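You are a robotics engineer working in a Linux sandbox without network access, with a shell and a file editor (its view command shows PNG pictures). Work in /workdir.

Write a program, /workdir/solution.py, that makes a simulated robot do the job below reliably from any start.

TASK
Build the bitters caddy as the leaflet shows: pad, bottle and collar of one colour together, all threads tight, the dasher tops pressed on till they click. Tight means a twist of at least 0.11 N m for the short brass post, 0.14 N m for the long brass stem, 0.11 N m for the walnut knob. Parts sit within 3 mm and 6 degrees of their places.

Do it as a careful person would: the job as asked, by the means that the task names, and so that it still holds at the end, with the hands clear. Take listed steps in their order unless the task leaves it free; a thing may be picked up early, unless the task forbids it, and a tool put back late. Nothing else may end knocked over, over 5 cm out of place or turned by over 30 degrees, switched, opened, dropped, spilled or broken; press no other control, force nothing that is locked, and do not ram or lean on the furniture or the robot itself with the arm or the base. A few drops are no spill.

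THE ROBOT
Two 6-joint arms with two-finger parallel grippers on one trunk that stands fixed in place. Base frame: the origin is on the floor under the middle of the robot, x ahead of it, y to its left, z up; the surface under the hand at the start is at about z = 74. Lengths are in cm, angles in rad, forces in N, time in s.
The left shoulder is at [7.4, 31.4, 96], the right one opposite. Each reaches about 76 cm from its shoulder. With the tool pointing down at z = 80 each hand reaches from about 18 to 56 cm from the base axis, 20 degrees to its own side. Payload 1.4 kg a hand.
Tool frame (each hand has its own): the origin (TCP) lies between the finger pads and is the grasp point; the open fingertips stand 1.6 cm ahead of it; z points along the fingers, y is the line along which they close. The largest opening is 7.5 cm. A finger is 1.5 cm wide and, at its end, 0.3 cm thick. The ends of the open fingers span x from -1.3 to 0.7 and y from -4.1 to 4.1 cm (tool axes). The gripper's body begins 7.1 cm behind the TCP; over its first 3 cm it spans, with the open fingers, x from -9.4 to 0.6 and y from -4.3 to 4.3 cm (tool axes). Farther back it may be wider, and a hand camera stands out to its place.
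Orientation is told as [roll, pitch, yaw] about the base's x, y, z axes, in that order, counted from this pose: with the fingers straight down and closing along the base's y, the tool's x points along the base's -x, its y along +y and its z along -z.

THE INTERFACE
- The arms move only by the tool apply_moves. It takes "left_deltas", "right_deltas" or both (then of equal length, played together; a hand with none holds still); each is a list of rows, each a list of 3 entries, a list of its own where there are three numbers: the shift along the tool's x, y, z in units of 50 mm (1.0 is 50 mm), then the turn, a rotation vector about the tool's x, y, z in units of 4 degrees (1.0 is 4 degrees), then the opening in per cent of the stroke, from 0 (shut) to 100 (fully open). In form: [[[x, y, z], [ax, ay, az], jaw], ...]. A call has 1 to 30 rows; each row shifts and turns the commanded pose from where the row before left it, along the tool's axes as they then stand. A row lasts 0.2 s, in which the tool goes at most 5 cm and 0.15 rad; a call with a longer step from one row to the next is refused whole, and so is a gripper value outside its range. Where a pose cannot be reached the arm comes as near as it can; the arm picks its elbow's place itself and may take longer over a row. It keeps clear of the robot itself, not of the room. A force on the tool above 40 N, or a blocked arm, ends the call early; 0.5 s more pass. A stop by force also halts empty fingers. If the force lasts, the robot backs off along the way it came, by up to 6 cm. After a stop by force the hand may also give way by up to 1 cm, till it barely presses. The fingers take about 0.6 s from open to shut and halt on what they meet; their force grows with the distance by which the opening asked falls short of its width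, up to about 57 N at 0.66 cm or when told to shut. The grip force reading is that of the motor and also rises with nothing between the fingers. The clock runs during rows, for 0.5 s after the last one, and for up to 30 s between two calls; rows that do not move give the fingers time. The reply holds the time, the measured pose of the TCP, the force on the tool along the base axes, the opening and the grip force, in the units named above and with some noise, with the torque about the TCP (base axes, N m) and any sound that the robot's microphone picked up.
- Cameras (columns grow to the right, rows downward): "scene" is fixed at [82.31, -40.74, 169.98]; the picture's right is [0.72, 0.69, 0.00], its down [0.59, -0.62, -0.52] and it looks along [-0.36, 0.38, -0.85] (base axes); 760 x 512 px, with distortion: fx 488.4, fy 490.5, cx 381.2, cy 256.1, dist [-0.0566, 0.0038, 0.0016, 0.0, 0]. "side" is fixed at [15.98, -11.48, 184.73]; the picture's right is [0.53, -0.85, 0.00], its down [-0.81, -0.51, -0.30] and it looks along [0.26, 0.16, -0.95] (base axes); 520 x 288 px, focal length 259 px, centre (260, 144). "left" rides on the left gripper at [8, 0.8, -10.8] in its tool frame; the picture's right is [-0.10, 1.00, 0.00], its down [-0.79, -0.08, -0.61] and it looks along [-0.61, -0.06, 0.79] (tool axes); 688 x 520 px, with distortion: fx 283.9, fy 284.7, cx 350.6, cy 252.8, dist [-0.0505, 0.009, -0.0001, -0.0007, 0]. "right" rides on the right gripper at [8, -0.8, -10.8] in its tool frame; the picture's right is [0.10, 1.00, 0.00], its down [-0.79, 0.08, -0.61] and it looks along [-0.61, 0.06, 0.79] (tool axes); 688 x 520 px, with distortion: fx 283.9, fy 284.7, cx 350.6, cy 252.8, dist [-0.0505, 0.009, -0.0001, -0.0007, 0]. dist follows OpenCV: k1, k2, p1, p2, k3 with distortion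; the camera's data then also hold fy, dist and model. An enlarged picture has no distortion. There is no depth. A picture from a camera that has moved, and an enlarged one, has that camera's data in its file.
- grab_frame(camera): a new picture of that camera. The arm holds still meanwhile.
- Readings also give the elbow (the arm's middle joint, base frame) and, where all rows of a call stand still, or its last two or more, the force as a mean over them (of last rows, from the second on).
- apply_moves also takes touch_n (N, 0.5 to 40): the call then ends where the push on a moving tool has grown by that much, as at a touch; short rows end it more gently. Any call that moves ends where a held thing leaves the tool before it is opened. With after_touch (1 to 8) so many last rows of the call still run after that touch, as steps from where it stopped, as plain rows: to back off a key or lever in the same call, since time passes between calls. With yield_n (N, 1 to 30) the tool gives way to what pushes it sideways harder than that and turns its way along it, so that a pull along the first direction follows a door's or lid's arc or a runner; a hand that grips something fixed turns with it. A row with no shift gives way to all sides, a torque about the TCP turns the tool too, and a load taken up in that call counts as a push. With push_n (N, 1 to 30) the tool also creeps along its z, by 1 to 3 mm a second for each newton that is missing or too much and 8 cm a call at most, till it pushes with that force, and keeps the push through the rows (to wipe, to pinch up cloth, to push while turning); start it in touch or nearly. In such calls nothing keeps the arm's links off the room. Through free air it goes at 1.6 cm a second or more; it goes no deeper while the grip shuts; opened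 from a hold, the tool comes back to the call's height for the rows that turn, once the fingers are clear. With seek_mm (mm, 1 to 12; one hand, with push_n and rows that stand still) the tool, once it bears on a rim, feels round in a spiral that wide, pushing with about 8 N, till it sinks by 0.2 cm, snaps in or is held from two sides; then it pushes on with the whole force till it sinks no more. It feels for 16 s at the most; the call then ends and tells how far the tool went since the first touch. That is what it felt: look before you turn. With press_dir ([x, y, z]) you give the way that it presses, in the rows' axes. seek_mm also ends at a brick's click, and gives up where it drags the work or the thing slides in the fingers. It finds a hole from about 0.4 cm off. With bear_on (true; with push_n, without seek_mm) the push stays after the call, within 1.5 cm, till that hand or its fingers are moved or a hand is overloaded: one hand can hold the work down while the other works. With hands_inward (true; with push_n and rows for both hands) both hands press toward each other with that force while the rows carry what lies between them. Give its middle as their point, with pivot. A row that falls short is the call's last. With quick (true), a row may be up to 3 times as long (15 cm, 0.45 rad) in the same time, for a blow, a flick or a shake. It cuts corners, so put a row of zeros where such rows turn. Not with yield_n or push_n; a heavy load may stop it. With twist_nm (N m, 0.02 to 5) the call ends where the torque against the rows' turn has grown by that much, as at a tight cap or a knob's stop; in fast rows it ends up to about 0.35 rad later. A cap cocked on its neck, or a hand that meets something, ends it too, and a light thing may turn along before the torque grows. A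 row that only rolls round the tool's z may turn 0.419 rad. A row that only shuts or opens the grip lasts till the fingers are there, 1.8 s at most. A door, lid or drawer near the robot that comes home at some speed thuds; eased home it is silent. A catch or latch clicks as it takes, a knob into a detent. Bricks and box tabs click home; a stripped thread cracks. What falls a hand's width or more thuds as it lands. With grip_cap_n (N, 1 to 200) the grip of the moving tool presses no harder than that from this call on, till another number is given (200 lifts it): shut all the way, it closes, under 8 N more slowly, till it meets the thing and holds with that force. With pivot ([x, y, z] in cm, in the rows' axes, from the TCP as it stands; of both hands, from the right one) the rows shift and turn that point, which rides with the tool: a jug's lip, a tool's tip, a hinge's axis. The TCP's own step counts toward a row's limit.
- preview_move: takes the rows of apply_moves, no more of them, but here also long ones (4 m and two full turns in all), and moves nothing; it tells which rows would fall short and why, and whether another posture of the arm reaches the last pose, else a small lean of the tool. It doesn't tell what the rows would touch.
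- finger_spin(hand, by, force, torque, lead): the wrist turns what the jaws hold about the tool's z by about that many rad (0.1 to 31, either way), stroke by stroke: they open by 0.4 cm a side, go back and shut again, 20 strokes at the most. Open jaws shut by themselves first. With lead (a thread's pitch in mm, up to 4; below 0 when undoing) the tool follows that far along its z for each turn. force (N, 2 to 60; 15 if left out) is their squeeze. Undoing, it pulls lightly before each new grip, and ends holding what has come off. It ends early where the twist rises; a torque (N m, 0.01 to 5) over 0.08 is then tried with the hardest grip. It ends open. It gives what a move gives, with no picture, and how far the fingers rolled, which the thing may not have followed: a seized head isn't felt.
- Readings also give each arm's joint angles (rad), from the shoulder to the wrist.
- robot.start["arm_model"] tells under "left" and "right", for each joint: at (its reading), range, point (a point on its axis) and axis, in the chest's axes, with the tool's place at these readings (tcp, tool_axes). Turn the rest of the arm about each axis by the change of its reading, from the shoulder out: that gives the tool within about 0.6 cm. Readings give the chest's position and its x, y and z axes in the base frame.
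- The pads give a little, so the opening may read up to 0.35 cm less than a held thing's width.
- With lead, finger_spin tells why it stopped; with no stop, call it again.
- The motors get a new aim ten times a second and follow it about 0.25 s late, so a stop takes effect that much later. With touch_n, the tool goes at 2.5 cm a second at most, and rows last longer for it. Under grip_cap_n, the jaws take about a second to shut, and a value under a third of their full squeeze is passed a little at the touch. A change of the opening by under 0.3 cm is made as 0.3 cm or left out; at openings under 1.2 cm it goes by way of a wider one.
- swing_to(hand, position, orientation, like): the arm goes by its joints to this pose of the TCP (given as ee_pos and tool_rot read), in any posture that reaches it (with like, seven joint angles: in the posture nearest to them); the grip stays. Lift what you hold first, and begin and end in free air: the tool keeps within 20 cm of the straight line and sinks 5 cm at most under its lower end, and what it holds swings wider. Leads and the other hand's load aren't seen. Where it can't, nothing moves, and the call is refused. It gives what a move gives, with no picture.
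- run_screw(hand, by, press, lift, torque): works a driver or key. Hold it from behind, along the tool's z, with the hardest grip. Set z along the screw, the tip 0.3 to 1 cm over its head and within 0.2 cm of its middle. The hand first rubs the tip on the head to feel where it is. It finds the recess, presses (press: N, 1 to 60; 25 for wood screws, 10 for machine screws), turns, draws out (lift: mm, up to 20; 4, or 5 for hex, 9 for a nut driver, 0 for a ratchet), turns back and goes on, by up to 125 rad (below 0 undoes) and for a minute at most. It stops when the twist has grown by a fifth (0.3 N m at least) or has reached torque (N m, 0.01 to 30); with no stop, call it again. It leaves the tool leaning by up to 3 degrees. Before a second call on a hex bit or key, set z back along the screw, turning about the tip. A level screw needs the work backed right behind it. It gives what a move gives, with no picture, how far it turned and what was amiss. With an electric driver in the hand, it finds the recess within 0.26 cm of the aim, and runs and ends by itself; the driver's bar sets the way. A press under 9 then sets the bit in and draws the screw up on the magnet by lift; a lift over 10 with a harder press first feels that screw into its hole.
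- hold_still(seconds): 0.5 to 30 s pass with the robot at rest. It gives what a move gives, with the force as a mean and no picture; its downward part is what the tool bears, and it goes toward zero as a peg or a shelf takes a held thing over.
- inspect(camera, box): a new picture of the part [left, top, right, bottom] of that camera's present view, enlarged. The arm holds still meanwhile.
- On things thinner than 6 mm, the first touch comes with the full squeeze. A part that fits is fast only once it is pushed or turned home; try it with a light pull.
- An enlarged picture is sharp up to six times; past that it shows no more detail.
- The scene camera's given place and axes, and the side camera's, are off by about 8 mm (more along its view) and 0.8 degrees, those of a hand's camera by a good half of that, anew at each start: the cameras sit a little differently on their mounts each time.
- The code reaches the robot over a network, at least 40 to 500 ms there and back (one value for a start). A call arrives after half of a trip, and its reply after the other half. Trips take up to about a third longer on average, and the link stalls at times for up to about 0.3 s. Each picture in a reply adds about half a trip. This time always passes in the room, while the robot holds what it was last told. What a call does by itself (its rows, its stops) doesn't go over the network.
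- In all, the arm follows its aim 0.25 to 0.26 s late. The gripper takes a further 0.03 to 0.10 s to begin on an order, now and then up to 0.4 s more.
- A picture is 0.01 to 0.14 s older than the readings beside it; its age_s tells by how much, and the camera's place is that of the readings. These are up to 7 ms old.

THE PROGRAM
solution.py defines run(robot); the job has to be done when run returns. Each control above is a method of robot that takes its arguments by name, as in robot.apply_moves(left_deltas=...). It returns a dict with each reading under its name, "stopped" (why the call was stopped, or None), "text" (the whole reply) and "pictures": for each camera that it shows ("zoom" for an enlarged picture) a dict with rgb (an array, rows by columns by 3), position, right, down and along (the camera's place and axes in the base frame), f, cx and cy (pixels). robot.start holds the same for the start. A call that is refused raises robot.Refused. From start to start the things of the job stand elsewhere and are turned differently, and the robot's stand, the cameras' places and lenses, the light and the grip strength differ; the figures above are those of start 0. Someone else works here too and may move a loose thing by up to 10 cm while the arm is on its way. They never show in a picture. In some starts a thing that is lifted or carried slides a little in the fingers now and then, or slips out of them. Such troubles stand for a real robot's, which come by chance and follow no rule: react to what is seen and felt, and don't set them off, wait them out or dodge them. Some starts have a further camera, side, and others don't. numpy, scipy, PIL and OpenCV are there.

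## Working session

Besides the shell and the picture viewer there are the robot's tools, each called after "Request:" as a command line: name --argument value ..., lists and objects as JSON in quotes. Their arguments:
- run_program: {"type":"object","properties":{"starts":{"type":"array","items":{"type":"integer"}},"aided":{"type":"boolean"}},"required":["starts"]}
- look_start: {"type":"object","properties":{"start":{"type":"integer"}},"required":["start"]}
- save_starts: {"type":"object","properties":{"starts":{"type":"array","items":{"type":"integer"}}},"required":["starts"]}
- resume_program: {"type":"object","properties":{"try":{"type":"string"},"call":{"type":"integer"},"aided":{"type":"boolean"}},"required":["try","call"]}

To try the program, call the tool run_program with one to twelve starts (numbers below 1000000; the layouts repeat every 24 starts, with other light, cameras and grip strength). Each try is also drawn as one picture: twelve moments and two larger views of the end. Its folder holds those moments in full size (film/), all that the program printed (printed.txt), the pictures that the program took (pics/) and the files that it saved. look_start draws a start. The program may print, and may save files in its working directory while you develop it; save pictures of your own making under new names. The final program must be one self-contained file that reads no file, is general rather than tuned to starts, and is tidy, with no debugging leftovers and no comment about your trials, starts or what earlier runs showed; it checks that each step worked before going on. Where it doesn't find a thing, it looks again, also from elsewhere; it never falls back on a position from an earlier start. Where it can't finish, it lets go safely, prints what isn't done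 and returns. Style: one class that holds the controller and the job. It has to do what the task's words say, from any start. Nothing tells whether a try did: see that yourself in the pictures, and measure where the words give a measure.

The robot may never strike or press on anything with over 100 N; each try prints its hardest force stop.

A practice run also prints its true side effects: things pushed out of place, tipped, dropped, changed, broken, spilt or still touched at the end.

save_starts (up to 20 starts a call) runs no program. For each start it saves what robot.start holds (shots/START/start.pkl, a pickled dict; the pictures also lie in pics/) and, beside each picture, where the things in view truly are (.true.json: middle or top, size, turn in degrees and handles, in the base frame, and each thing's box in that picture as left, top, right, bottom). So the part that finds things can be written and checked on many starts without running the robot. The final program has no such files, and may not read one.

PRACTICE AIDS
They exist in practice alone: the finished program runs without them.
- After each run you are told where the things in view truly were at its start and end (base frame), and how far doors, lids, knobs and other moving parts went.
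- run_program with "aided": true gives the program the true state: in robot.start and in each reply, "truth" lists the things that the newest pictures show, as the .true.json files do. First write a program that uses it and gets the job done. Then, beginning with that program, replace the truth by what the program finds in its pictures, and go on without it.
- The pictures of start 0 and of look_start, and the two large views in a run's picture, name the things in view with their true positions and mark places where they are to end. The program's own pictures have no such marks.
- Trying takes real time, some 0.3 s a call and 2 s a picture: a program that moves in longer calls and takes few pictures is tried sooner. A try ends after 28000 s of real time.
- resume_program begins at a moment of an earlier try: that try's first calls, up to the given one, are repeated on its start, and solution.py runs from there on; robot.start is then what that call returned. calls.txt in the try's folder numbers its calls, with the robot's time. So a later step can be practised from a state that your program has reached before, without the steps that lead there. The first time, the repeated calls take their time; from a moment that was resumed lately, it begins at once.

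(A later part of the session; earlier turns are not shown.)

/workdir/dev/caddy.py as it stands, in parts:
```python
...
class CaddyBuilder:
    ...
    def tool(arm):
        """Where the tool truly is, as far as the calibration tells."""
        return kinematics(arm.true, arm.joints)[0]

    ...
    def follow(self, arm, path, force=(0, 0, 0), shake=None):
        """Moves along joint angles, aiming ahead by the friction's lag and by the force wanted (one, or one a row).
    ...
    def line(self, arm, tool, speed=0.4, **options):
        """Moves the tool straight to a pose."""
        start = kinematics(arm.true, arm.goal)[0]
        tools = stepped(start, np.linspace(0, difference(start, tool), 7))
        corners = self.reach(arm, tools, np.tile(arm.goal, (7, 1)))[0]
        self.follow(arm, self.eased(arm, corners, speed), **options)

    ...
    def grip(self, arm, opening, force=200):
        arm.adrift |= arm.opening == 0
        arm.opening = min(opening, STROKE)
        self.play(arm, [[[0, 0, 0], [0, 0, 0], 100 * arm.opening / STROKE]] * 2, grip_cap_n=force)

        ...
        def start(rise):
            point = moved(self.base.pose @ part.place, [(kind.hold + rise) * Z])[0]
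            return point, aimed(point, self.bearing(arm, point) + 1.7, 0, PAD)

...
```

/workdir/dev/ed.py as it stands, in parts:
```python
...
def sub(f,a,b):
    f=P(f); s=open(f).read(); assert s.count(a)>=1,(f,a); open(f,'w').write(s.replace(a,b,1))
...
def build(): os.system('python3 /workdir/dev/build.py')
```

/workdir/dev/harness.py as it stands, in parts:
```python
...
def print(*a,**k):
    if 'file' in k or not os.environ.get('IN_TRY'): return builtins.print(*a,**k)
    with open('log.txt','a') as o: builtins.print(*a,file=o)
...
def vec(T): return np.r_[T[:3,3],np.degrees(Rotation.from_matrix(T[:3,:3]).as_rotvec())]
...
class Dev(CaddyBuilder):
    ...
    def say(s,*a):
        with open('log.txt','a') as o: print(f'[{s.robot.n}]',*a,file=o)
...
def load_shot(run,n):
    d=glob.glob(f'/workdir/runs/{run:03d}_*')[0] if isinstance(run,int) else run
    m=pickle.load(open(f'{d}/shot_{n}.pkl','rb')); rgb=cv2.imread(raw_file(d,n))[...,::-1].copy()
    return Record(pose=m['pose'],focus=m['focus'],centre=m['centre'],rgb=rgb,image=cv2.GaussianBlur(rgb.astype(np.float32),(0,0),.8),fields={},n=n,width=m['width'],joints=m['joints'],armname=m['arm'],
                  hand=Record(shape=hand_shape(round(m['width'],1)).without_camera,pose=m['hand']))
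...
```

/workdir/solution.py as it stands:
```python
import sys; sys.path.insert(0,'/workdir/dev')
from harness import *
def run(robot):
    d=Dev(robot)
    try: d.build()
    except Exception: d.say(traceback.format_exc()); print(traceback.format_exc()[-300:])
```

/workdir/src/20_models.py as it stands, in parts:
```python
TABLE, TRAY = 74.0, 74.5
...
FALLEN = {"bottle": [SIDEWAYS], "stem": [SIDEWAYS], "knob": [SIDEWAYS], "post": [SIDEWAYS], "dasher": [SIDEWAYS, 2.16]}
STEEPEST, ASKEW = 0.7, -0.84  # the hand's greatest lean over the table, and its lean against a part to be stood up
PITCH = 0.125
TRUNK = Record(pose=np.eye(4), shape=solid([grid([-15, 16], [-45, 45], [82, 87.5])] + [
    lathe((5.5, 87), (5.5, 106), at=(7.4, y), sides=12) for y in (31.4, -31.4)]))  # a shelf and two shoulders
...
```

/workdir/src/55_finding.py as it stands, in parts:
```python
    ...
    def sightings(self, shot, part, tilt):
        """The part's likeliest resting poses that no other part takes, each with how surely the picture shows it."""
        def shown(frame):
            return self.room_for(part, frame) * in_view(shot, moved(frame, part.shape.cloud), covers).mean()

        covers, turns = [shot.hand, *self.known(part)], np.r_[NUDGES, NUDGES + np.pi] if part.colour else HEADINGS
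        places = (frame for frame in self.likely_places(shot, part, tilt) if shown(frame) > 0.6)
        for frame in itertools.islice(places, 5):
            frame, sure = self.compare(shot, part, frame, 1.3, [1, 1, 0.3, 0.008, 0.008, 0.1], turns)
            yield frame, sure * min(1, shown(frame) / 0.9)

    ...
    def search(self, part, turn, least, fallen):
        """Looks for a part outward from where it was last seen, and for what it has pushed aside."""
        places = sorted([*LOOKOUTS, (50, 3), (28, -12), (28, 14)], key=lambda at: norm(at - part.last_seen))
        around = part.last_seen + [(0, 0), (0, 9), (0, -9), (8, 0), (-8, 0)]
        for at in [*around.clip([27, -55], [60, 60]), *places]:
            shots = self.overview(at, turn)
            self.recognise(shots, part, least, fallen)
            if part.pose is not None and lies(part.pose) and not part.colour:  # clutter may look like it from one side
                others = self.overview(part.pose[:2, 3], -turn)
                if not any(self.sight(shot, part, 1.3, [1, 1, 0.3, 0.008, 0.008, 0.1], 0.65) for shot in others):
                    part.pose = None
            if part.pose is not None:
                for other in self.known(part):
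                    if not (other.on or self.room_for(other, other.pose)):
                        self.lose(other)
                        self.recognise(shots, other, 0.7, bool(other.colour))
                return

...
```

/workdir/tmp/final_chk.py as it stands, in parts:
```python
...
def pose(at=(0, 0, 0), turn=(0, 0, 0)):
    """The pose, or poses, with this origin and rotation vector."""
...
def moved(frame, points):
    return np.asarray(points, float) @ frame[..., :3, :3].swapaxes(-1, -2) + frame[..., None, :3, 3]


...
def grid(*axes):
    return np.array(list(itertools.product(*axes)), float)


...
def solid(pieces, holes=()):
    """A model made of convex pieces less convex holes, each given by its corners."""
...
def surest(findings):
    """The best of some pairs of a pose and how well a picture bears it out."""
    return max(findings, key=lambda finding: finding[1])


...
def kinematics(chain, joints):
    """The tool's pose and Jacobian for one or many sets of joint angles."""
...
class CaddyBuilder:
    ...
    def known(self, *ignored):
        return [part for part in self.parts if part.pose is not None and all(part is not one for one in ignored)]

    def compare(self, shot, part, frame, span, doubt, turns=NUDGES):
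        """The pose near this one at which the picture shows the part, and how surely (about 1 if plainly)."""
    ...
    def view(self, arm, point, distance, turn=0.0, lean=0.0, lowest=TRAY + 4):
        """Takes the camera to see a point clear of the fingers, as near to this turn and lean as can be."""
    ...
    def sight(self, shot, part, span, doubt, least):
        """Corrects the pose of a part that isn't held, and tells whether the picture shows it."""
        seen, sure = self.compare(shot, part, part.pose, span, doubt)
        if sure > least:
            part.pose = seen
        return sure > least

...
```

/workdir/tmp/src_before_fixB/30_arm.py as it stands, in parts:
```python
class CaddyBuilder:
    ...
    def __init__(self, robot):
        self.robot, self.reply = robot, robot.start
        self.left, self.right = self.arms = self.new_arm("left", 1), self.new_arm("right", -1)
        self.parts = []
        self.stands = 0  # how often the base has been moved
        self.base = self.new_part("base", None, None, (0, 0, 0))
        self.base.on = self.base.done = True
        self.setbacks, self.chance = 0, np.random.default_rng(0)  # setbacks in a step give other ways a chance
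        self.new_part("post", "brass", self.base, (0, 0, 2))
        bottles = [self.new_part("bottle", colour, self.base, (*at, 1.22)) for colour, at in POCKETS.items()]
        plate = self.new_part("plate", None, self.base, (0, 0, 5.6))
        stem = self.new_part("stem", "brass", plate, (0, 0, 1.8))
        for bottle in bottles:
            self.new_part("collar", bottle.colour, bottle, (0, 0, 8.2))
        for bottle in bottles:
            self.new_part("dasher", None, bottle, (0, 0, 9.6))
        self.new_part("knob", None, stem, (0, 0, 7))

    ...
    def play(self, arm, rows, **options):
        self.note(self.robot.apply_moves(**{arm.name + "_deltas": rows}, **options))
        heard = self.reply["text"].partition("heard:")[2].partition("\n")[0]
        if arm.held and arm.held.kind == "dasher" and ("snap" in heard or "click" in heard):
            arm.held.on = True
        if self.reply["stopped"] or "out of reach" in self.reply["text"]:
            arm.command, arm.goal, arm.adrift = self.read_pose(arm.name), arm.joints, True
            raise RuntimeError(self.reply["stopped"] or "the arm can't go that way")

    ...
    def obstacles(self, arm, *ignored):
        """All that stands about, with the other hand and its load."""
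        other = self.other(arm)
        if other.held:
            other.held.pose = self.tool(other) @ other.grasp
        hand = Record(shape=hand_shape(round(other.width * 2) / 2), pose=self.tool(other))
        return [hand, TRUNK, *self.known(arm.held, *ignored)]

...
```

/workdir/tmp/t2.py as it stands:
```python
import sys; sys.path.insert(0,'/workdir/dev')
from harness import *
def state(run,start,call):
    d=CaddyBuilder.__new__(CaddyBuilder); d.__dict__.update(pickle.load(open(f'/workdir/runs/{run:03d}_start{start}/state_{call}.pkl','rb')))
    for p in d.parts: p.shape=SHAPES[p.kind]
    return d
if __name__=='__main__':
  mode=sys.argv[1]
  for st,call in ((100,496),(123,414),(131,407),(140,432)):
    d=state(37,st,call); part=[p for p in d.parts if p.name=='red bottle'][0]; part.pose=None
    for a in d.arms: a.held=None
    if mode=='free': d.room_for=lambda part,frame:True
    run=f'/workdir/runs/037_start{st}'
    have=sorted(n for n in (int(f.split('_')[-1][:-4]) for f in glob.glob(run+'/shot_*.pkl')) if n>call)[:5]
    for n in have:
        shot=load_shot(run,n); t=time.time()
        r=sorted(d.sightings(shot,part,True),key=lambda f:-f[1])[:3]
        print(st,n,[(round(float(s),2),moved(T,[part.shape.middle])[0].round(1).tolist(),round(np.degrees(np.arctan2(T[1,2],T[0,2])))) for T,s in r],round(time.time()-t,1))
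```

```bash
cd /workdir; cat tmp/dropper.py; cat tmp/t13.py; python3 tmp/t13.py | tail -70 | cut -c1-200; sed -n 120,200p dev/harness.py
```

```text
import sys; sys.path.insert(0,'/workdir/dev')
from harness import *
def run(robot):
    d=Dropper(robot)
    d.plan={k:[(3,0)] for k in ('post','blue bottle','green bottle','red bottle','orange bottle','plate','stem','knob','blue collar','red collar')}
    d.plan['dasher']=[(3,0),(None,0),(3,0),(None,0),(3,0)]
    try: d.build()
    except Exception: d.say(traceback.format_exc()); print(traceback.format_exc()[-300:])
import glob,re,os,ast
import numpy as np
for R in sorted(glob.glob('/workdir/runs/0[2-9]*_*')):
    if not os.path.exists(R+'/trace.txt'): continue
    T=open(R+'/trace.txt').read().split('\n'); L=open(R+'/log.txt').read().split('\n')
    for i,l in enumerate(T):
        if 'left the tool' in l:
            n=int(l.split()[0]); part=[m for m in L if ' install ' in m and int(m[1:m.index(']')])<=n]
            pos=lambda l:np.array(ast.literal_eval(l[l.index('['):l.index(']')+1]))
            j=i-1
            while j>0 and float(re.search(r' w (\S+) (\S+)',T[j-1])[2])>10: j-=1
            print(os.path.basename(R),n,part[-1].split('install ')[1] if part else '', 'at',pos(l),'from pick',(pos(l)-pos(T[j])).round(1),'calls',i-j,'dt',round(float(l.split()[5])-float(T[j].split()[5]),1),re.search(r'row \d+',l)[0],'of',l.split()[3])
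024_start49 127 brass post at [ 24.51 -24.13  77.78] from pick [-0.4 -0.8  1.1] calls 1 dt 2.1 row 2 of 2
024_start49 165 brass post at [ 24.51 -24.4   77.85] from pick [-0.4 -0.8  1.2] calls 1 dt 2.0 row 1 of 2
024_start60 187 brass post at [ 22.89 -24.41  76.98] from pick [-1.1 -0.6  1. ] calls 1 dt 2.8 row 9 of 10
024_start60 230 brass post at [ 23.35 -24.55  77.08] from pick [-0.9 -0.8  1. ] calls 1 dt 2.8 row 9 of 10
024_start60 308 brass post at [ 23.54 -24.64  77.16] from pick [-0.5 -0.7  1.1] calls 1 dt 1.8 row 2 of 2
024_start68 303 brass post at [ 24.15 -28.31  77.17] from pick [-0.6 -0.8  1.2] calls 1 dt 2.0 row 1 of 2
024_start68 379 brass post at [ 24.11 -28.18  77.01] from pick [-0.4 -0.8  1.2] calls 1 dt 2.0 row 2 of 2
025_start82 950 knob at [33.01  1.87 90.91] from pick [ 1.2  1.8 -0.2] calls 1 dt 4.7 row 20 of 21
030_start96 970 knob at [34.79  2.33 90.63] from pick [1.  2.2 0.1] calls 3 dt 8.7 row 4 of 4
030_start96 992 knob at [34.79  2.25 91.29] from pick [1.1 2.1 0.2] calls 3 dt 8.5 row 4 of 4
033_start129 1006 knob at [33.04  2.24 90.83] from pick [ 0.3  2.2 -0.2] calls 2 dt 4.6 row 1 of 14
036_start160 286 red bottle at [61.41 44.95 88.43] from pick [0.1 0.1 4.3] calls 1 dt 3.2 row 10 of 10
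036_start165 993 knob at [32.86  2.64 90.66] from pick [0.1 2.  0. ] calls 1 dt 3.9 row 14 of 14
036_start165 1014 knob at [33.02  2.97 91.38] from pick [ 0.4  2.3 -0. ] calls 2 dt 4.4 row 1 of 14
036_start165 1034 knob at [32.97  3.04 91.24] from pick [ 0.3  2.4 -0. ] calls 1 dt 4.5 row 14 of 14
037_start100 182 brass post at [29.94 25.21 79.73] from pick [-1.6  6.1  4.2] calls 2 dt 8.9 row 13 of 30
037_start140 121 brass post at [ 33.57 -17.72  79.46] from pick [-15.8   7.7   3. ] calls 2 dt 10.0 row 25 of 30
037_start140 963 red bottle at [55.8  40.68 79.97] from pick [ 0.1 -0.2  0.6] calls 1 dt 1.6 row 4 of 11
038_start113 522 orange bottle at [37.41 34.02 81.89] from pick [-11.3 -11.4   4.3] calls 2 dt 7.8 row 12 of 18
039_start111 118 brass post at [ 53.47 -38.23  81.33] from pick [0.1 0.  4.6] calls 1 dt 3.3 row 10 of 10
039_start111 445 red bottle at [50.48 46.46 80.36] from pick [0.2 0.  2.6] calls 1 dt 2.3 row 6 of 10
039_start140 669 brass stem at [ 54.41 -40.42  79.77] from pick [-0.  -0.   2.9] calls 1 dt 2.5 row 7 of 10
039_start140 735 brass stem at [ 26.55 -34.24  83.95] from pick [0.1 0.  3.4] calls 1 dt 2.1 row 8 of 12
039_start140 1021 red collar at [32.43 -5.96 91.62] from pick [-17.9 -31.7  14.8] calls 2 dt 7.6 row 17 of 17
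045_start178 259 green bottle at [60.91 32.17 89.46] from pick [-0.1  0.   4.7] calls 1 dt 3.4 row 10 of 10
045_start180 415 plate at [ 53.36 -18.77  86.89] from pick [-4.8 17.7  9.9] calls 2 dt 5.1 row 9 of 22
    T=s.tool(arm); b=s.bearing(arm,T[:3,3]); hd=np.arctan2(-T[1,0],-T[0,0])-b
    o=off()
    if s.PROBE:
        shown=np.vstack([moved(s.tool(arm)@arm.grasp,part.shape.cloud),moved(part.host.pose@seat,[-2*Z])]); shot=s.look(arm,shown,3)
        CaddyBuilder.sight_held(s,shot); o1=off(); CaddyBuilder.sight_caddy(s,shot); o2=off()
        s.say('PROBE',label,part.kind,arm.name,'heading',round(np.degrees((hd+np.pi)%(2*np.pi)-np.pi)),'fk',o,'held',o1,'caddy',o2,round(s._s,2),round(s._sure,2))
    else: s.say('PROBE',label,part.kind,arm.name,'heading',round(np.degrees((hd+np.pi)%(2*np.pi)-np.pi)),'fk',o)
    arm.grasp=keep[0]
    for p,T in keep[1]: p.pose=T
Dev.probe=_probe; Dev.PROBE=False
def resumed(robot,*cands):
    def miss(c):
        r=pickle.load(open(f"/workdir/runs/{c[0]:03d}_start{c[1]}/state_{c[2]}.pkl",'rb'))['reply']
        return abs(r['time']-robot.start['time'])*.05+sum(norm(np.subtract(r[k],robot.start[k])) for k in('left_ee_pos','right_ee_pos'))
    c=min(cands,key=miss); d=Dev(robot,c); d.say('resumed',c,miss(c)); return d
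def go_on(d,count=99):
    try:
        for part in [p for p in d.parts if not p.done][:count]: d.persist(d.install,part)
    except Exception: d.say(traceback.format_exc()); builtins.print(traceback.format_exc()[-300:])

class Dropper(Dev):
    """Practice only: lets parts fall from the lift, to exercise the recovery."""
    plan={}
    def pick(s,arm,part,leans):
        todo=s.plan.get(part.name) or s.plan.get(part.kind)
        if not todo: return super().pick(arm,part,leans)
        h,tilt=todo.pop(0)
        if h is None: return super().pick(arm,part,leans)
        s.take_hold(arm,part,leans); part.on,part.missed=False,[]
        T=kinematics(arm.true,arm.goal)[0]
        s.line(arm,pose(h*Z)@T@pose(PAD,tilt*Y)@pose(-PAD),.2)
        s.grip(arm,arm.width+.8)
        s.line(arm,pose(2.5*Z)@kinematics(arm.true,arm.goal)[0],.3); s.grip(arm,0)
        raise RuntimeError(f'TEST DROP {part.name} {h} {tilt}')
```

```bash
cd /workdir; cp -r src tmp/src_before_fixC; cat > tmp/e.py <<'E'
import sys; sys.path.insert(0,'/workdir/dev')
from ed import *
sub('55_finding.py','''            frame, sure = self.compare(shot, part, frame, 1.3, [1, 1, 0.3, 0.008, 0.008, 0.1], turns)
            yield''','''            frame, sure = self.compare(shot, part, frame, 1.3, AT_REST, turns)
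            if part.kind == "plate" and 0.25 < sure < 0.85:  # one side may rest on a tray's rim or another part
                propped = surest(self.compare(shot, part, frame @ pose(4 * norm(slope) * Z, slope), 1.3, PROPPED)
                                 for slope in grid(*[[0, 0.14, -0.14]] * 2, [0]))
                frame, sure = propped if propped[1] > sure + 0.15 else (frame, sure)
            yield''')
sub('55_finding.py','self.sight(shot, part, 1.3, [1, 1, 0.3, 0.008, 0.008, 0.1], 0.65)','self.sight(shot, part, 1.3, AT_REST, 0.65)')
sub('20_models.py','STEEPEST, ASKEW','AT_REST, PROPPED = [1, 1, 0.3, 0.008, 0.008, 0.1], [1, 1, 0.6, 0.08, 0.08, 0.1]  # doubts about a loose part\'s pose\nSTEEPEST, ASKEW')
sub('20_models.py','PAD = ','WALL = solid([grid([-20, 80], [13, 30], [TABLE, 130])])  # the room is only known to be free this far beyond the parts\nPAD = ')
sub('30_arm.py','''        return [hand, TRUNK, *self.known(arm.held, *ignored)]''','''        self.leftmost = max([self.leftmost] + [part.pose[1, 3] for part in self.known()])
        return [hand, TRUNK, Record(shape=WALL, pose=pose(self.leftmost * Y)), *self.known(arm.held, *ignored)]''')
sub('30_arm.py','''        self.stands = 0  # how often the base has been moved
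''','''        self.stands = 0  # how often the base has been moved
        self.leftmost = 43  # the greatest y at which a part has been seen or looked for
''')
sub('30_arm.py','''        if self.reply["stopped"] or "out of reach" in self.reply["text"]:''','''        if self.reply["stopped"] or "out of reach" in self.reply["text"] and not options:''')
build()
E
python3 tmp/e.py; cat > tmp/t14.py <<'E'
import sys,re; sys.path.insert(0,'/workdir/tmp')
from t2 import *
R='/workdir/runs/045_start180'; d=state(45,180,415); part=[p for p in d.parts if p.kind=='plate'][0]; part.pose=None
ns=sorted(int(f.split('_')[-1][:-4]) for f in glob.glob(R+'/shot_*.pkl')); ns=[n for n in ns if 415<n<470]
for n in ns:
    shot=load_shot(R,n); t=time.time()
    r=list(d.sightings(shot,part,0)); print(n,[(round(float(s),2),vec(T).round(1).tolist()) for T,s in sorted(r,key=lambda x:-x[1])[:3]],round(time.time()-t,1))
E
python3 tmp/t14.py; grep -h "out of reach" runs/0[34]*/trace.txt | cut -c1-330 | head -20
```

```text
420 [(0.94, [56.0, -25.6, 74.8, -6.9, 0.7, 8.5]), (0.94, [56.0, -25.6, 74.8, -6.9, 0.7, 8.5]), (0.39, [57.4, -33.7, 75.5, -6.6, -0.2, 8.8])] 3.6
422 [(0.85, [56.0, -25.5, 74.9, -6.8, 0.8, 8.5]), (0.85, [56.0, -25.5, 74.9, -6.8, 0.8, 8.5]), (0.27, [58.2, 24.9, 74.3, -0.0, -0.0, 0.1])] 4.5
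424 [(0.88, [56.0, -25.9, 74.8, -6.7, 0.7, 8.4]), (0.88, [56.0, -25.9, 74.8, -6.7, 0.8, 8.4]), (0.24, [42.3, -27.2, 74.3, -0.0, -0.0, 11.1])] 3.6
426 [(0.94, [56.1, -25.6, 74.8, -6.8, 0.7, 8.5]), (0.93, [56.1, -25.6, 74.8, -6.8, 0.7, 8.5]), (0.42, [57.4, -33.7, 75.5, -6.6, 0.1, 8.7])] 3.1
428 [(0.95, [55.9, -25.6, 74.7, -6.8, 0.7, 8.6]), (0.94, [55.9, -25.6, 74.8, -6.8, 0.8, 8.6]), (0.25, [57.8, -33.8, 74.4, -0.0, -0.2, 10.2])] 5.2
430 [(0.89, [56.1, -25.9, 74.8, -6.9, 0.7, 8.3]), (0.89, [56.1, -25.9, 74.8, -6.9, 0.7, 8.3]), (0.39, [57.3, -34.0, 75.7, -6.6, 0.7, 8.4])] 5.3
432 [(0.96, [55.9, -25.6, 74.7, -6.9, 0.8, 8.6]), (0.96, [55.9, -25.6, 74.7, -6.9, 0.8, 8.6]), (0.28, [63.8, -24.0, 74.8, -0.2, 0.1, 12.9])] 5.7
434 [(0.22, [57.7, -33.8, 74.6, 0.0, -0.1, 11.2]), (0.15, [59.2, -61.3, 74.1, -0.0, 0.2, -2.0]), (0.14, [56.2, -61.0, 74.2, -0.0, -0.0, -0.9])] 1.6
437 [(0.87, [56.0, -25.5, 74.8, -6.2, 0.5, 8.3]), (0.87, [56.0, -25.5, 74.8, -6.2, 0.5, 8.3]), (0.87, [56.0, -25.5, 74.9, -6.2, 0.5, 8.3])] 5.8
440 [(0.79, [55.6, -25.8, 74.7, -6.7, 1.7, 8.8]), (0.79, [55.6, -25.8, 74.7, -6.7, 1.7, 8.8]), (0.26, [64.3, -24.3, 74.2, -0.0, 0.0, 9.0])] 4.7
442 [(0.49, [55.7, -25.7, 74.5, -7.3, 1.7, 8.6]), (0.48, [55.7, -25.7, 74.6, -7.0, 1.4, 8.7]), (0.24, [47.7, -35.3, 74.5, 0.2, -0.1, -0.3])] 6.1
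444 [(0.24, [54.8, -17.6, 74.3, -0.1, -0.1, 7.2]), (0.22, [47.8, -26.6, 74.1, -0.1, 0.2, 5.6]), (0.19, [49.2, -22.7, 74.2, 0.0, 0.0, 72.0])] 4.9
446 [(0.27, [53.8, -21.9, 74.3, 0.0, -0.0, 88.6]), (0.25, [47.5, -35.4, 74.3, 0.1, -0.1, -1.0]), (0.23, [46.0, -36.1, 74.2, 0.0, 0.0, 88.0])] 4.9
449 [(0.4, [49.4, 24.4, 74.3, 0.1, -0.1, -0.0]), (0.39, [61.0, 10.4, 74.3, -0.0, 0.1, 0.1]), (0.38, [53.2, 10.4, 74.4, -0.0, -0.1, 0.1])] 7.5
451 [(0.16, [54.2, 11.0, 74.1, 0.0, 0.2, 0.2]), (0.14, [50.1, 24.5, 74.3, 0.0, -0.0, 5.7]), (0.13, [52.3, 39.8, 74.1, -0.0, 0.1, 66.1])] 2.0
453 [(0.31, [48.2, 24.5, 74.5, 0.0, 0.0, 0.1]), (0.17, [58.5, 36.9, 74.3, 0.0, -0.1, 10.1]), (0.13, [51.7, 46.9, 74.2, 0.0, 0.0, 66.1])] 3.5
455 [(0.25, [47.5, 35.1, 74.3, 0.1, -0.0, 85.6]), (0.18, [45.6, 36.1, 74.2, 0.1, 0.0, 65.0]), (0.15, [42.5, 36.8, 74.2, -0.0, 0.0, 85.7])] 3.2
457 [(0.33, [49.6, 36.8, 74.8, 8.4, 9.1, 0.5]), (0.27, [61.6, 37.1, 74.2, 0.2, 0.1, 0.4]), (0.23, [49.6, 37.0, 74.2, -0.1, 0.0, 0.6])] 3.7
459 [(0.32, [59.9, 50.9, 74.2, 0.0, 0.1, 0.4]), (0.3, [48.6, 36.4, 74.2, 0.0, 0.0, 0.5]), (0.27, [48.1, 36.8, 74.4, 0.0, -0.0, 0.4])] 5.4
461 [(0.21, [49.3, 50.6, 74.5, 0.1, 0.1, 0.3]), (0.2, [58.3, 36.6, 74.3, 0.0, -0.0, 3.5]), (0.2, [47.9, 36.8, 74.4, -0.1, -0.0, 4.8])] 3.9
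463 [(0.79, [55.8, -25.6, 74.5, -7.0, 1.1, 8.7]), (0.79, [55.8, -25.6, 74.5, -7.2, 1.3, 8.5]), (0.79, [55.8, -25.6, 74.5, -7.2, 1.2, 8.5])] 6.5
465 [(0.96, [55.9, -26.0, 74.6, -6.9, 0.9, 8.4]), (0.96, [55.9, -26.0, 74.6, -6.9, 0.9, 8.4]), (0.38, [64.0, -24.7, 74.4, -6.1, 1.8, 9.2])] 5.2
467 [(0.87, [56.1, -25.9, 74.8, -7.0, 0.8, 8.3]), (0.87, [56.1, -25.9, 74.8, -7.0, 0.7, 8.3]), (0.25, [48.1, -27.5, 74.8, -0.0, -0.2, 11.9])] 4.8
469 [(0.17, [58.4, -61.0, 74.3, -0.0, 0.0, -1.1]), (0.15, [59.8, -61.4, 74.1, -0.0, 0.1, -1.2]), (0.13, [55.9, -61.0, 74.2, -0.0, -0.0, -0.9])] 1.7
18 apply l 30 t 39.6 [29.86, 3.94, 76.76] [0.01, -0.316, -0.621] w 4.0 57.9 F [9.9, -1.3, -0.1] [0.09, -0.27, 0.18] left hand out of reach, approached as far as the arm can: row 24 (row 24: the arm would meet the robot's body; short by 0.3 cm and 0.0 rad)
924 apply r 2 t 2152.1 [31.8, 0.07, 90.74] [-0.037, 0.017, 0.33] w 4.35 0.1 F [-2.57, -2.42, -1.02] [0.0, 0.01, 0.06] right hand out of reach, approached as far as the arm can: row 1 (row 1: the arm can't take that pose from this posture; short by 0.0 cm and 0.052 rad)
531 apply r 2 t 1415.8 [31.88, 0.17, 87.97] [-0.039, -0.009, -0.199] w 3.09 0.2 F [0.22, -0.04, -0.06] [0.03, 0.01, 0.0] right hand out of reach, approached as far as the arm can: row 1 (row 1: the arm can't take that pose from this posture; short by 0.0 cm and 0.052 rad)
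556 apply r 2 t 1482.8 [32.02, 0.5, 88.45] [0.023, 0.037, 2.099] w 3.09 0.2 F [0.05, 0.16, 0.26] [0.06, 0.01, 0.0] right hand out of reach, approached as far as the arm can: row 1 (row 1: the arm can't take that pose from this posture; short by 0.0 cm and 0.052 rad)
580 apply r 2 t 1544.0 [31.95, 0.6, 88.41] [0.021, 0.035, 2.1] w 3.09 0.0 F [0.26, 0.03, 0.1] [0.01, -0.02, 0.03] right hand out of reach, approached as far as the arm can: row 1 (row 1: the arm can't take that pose from this posture; short by 0.0 cm and 0.052 rad)
```

```bash
cd /workdir; cat > tmp/t17.py <<'E'
import sys,re; sys.path.insert(0,'/workdir/tmp')
from t2 import *
d=state(45,180,415)
for a in d.arms: a.held=None
d.setbacks=0
got=[]
d.travel=lambda arm,q: got.append(kinematics(arm.true,q)[0])
for turn in (0,.7,-.7):
  for at in [(57,49),(44,49),(30,47),(50,58),(57,28)]:
    out=[]
    for lm in (43,200):
        d.leftmost=lm; got.clear(); ok=d.view(d.left,np.r_[at,TRAY+1],36,turn,0,TRAY+14)
        out.append((got[0][:3,3].round(1).tolist(),moved(got[0],[[0,0,-20]])[0].round(1).tolist()) if ok else None)
    print(turn,at,out)
E
python3 tmp/t17.py
```

```text
0 (57, 49) [([47.3, 44.4, 97.1], [40.7, 41.9, 115.8]), ([47.3, 44.4, 97.1], [40.7, 41.9, 115.8])]
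0 (44, 49) [([37.2, 44.5, 98.2], [32.9, 42.4, 117.6]), ([37.2, 44.5, 98.2], [32.9, 42.4, 117.6])]
0 (30, 47) [([26.2, 43.2, 99.0], [24.3, 41.8, 118.9]), ([26.2, 43.2, 99.0], [24.3, 41.8, 118.9])]
0 (50, 58) [([37.4, 48.8, 93.9], [27.8, 42.8, 110.4]), ([41.4, 51.4, 97.1], [35.5, 47.6, 115.8])]
0 (57, 28) [([46.2, 27.5, 97.1], [39.2, 27.7, 115.8]), ([46.2, 27.5, 97.1], [39.2, 27.7, 115.8])]
0.7 (57, 49) [([51.3, 37.0, 95.6], [46.8, 29.0, 113.4]), ([51.3, 37.0, 95.6], [46.8, 29.0, 113.4])]
0.7 (44, 49) [([41.7, 41.2, 98.2], [39.8, 36.8, 117.6]), ([41.7, 41.2, 98.2], [39.8, 36.8, 117.6])]
0.7 (30, 47) [([29.6, 41.6, 99.0], [29.0, 39.3, 118.9]), ([29.6, 41.6, 99.0], [29.0, 39.3, 118.9])]
0.7 (50, 58) [([46.9, 45.1, 95.6], [44.2, 36.3, 113.4]), ([46.9, 45.1, 95.6], [44.2, 36.3, 113.4])]
0.7 (57, 28) [([49.1, 20.7, 97.1], [43.5, 16.3, 115.8]), ([49.1, 20.7, 97.1], [43.5, 16.3, 115.8])]
-0.7 (57, 49) [([46.4, 47.2, 97.1], [39.3, 46.7, 115.8]), ([44.2, 52.6, 95.6], [35.5, 55.7, 113.4])]
-0.7 (44, 49) [([40.2, 48.9, 95.0], [37.9, 49.5, 114.9]), ([35.9, 50.0, 98.2], [31.3, 51.1, 117.6])]
-0.7 (30, 47) [([24.6, 46.5, 99.0], [22.2, 46.7, 118.9]), ([24.6, 46.5, 99.0], [22.2, 46.7, 118.9])]
-0.7 (50, 58) [None, ([39.2, 58.5, 97.1], [32.2, 59.4, 115.8])]
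-0.7 (57, 28) [([48.4, 34.5, 97.1], [43.2, 39.3, 115.8]), ([48.4, 34.5, 97.1], [43.2, 39.3, 115.8])]
```

```bash
cd /workdir; cat >> dev/harness.py <<'E'

class RandomDropper(Dev):
    """Practice only: lets a few random parts fall at random moments of the lift or the carry."""
    COUNT=2
    def arm_up(s):
        s.rng=np.random.default_rng(int(abs(s.robot.start['left_ee_pos'][0]*1000+s.robot.start['right_ee_pos'][1]*77)))
        idx=s.rng.choice(np.arange(1,len(s.parts)),s.COUNT,replace=False)
        s.todo={int(i):(('lift',s.rng.uniform(2,4.5)) if s.rng.random()<.35 else ('carry',s.rng.uniform(.1,.8))) for i in idx}; s.cut=None
        s.say('plan',{s.parts[i].name+str(i):v for i,v in s.todo.items()})
    def drop(s,arm,what):
        name=arm.held.name; at=(s.tool(arm)@arm.grasp)[:3,3].round(1)
        s.grip(arm,arm.width+.8); s.line(arm,pose(2.5*Z)@kinematics(arm.true,arm.goal)[0],.3); s.grip(arm,0)
        raise RuntimeError(f'TEST DROP {name} {what} at {at}')
    def fetch(s,part):
        arm=super().fetch(part); i=[k for k,p in enumerate(s.parts) if p is part][0]
        if i in s.todo:
            how,x=s.todo.pop(i)
            if how=='lift':
                s.line(arm,pose((x-4.5)*Z)@kinematics(arm.true,arm.goal)[0],.2); s.drop(arm,f'lift {x:.1f}')
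            s.cut=x
        return arm
    def travel(s,arm,goal):
        if s.cut is None or not arm.held: return super().travel(arm,goal)
        x,s.cut=s.cut,None; orig=s.follow
        def part_way(arm,path,*a,**k):
            del s.follow; s.follow(arm,path[:max(1,int(x*len(path)))]); s.drop(arm,f'carry {x:.2f}')
        s.follow=part_way; super().travel(arm,goal)
E
cat > tmp/dropper.py <<'E'
import sys; sys.path.insert(0,'/workdir/dev')
from harness import *
def run(robot):
    d=RandomDropper(robot); d.arm_up()
    try: d.build()
    except Exception: d.say(traceback.format_exc()); print(traceback.format_exc()[-300:])
E
cp tmp/dropper.py solution.py; cp dev/caddy.py tmp/caddy_run046.py
```

```text
(no output)
```

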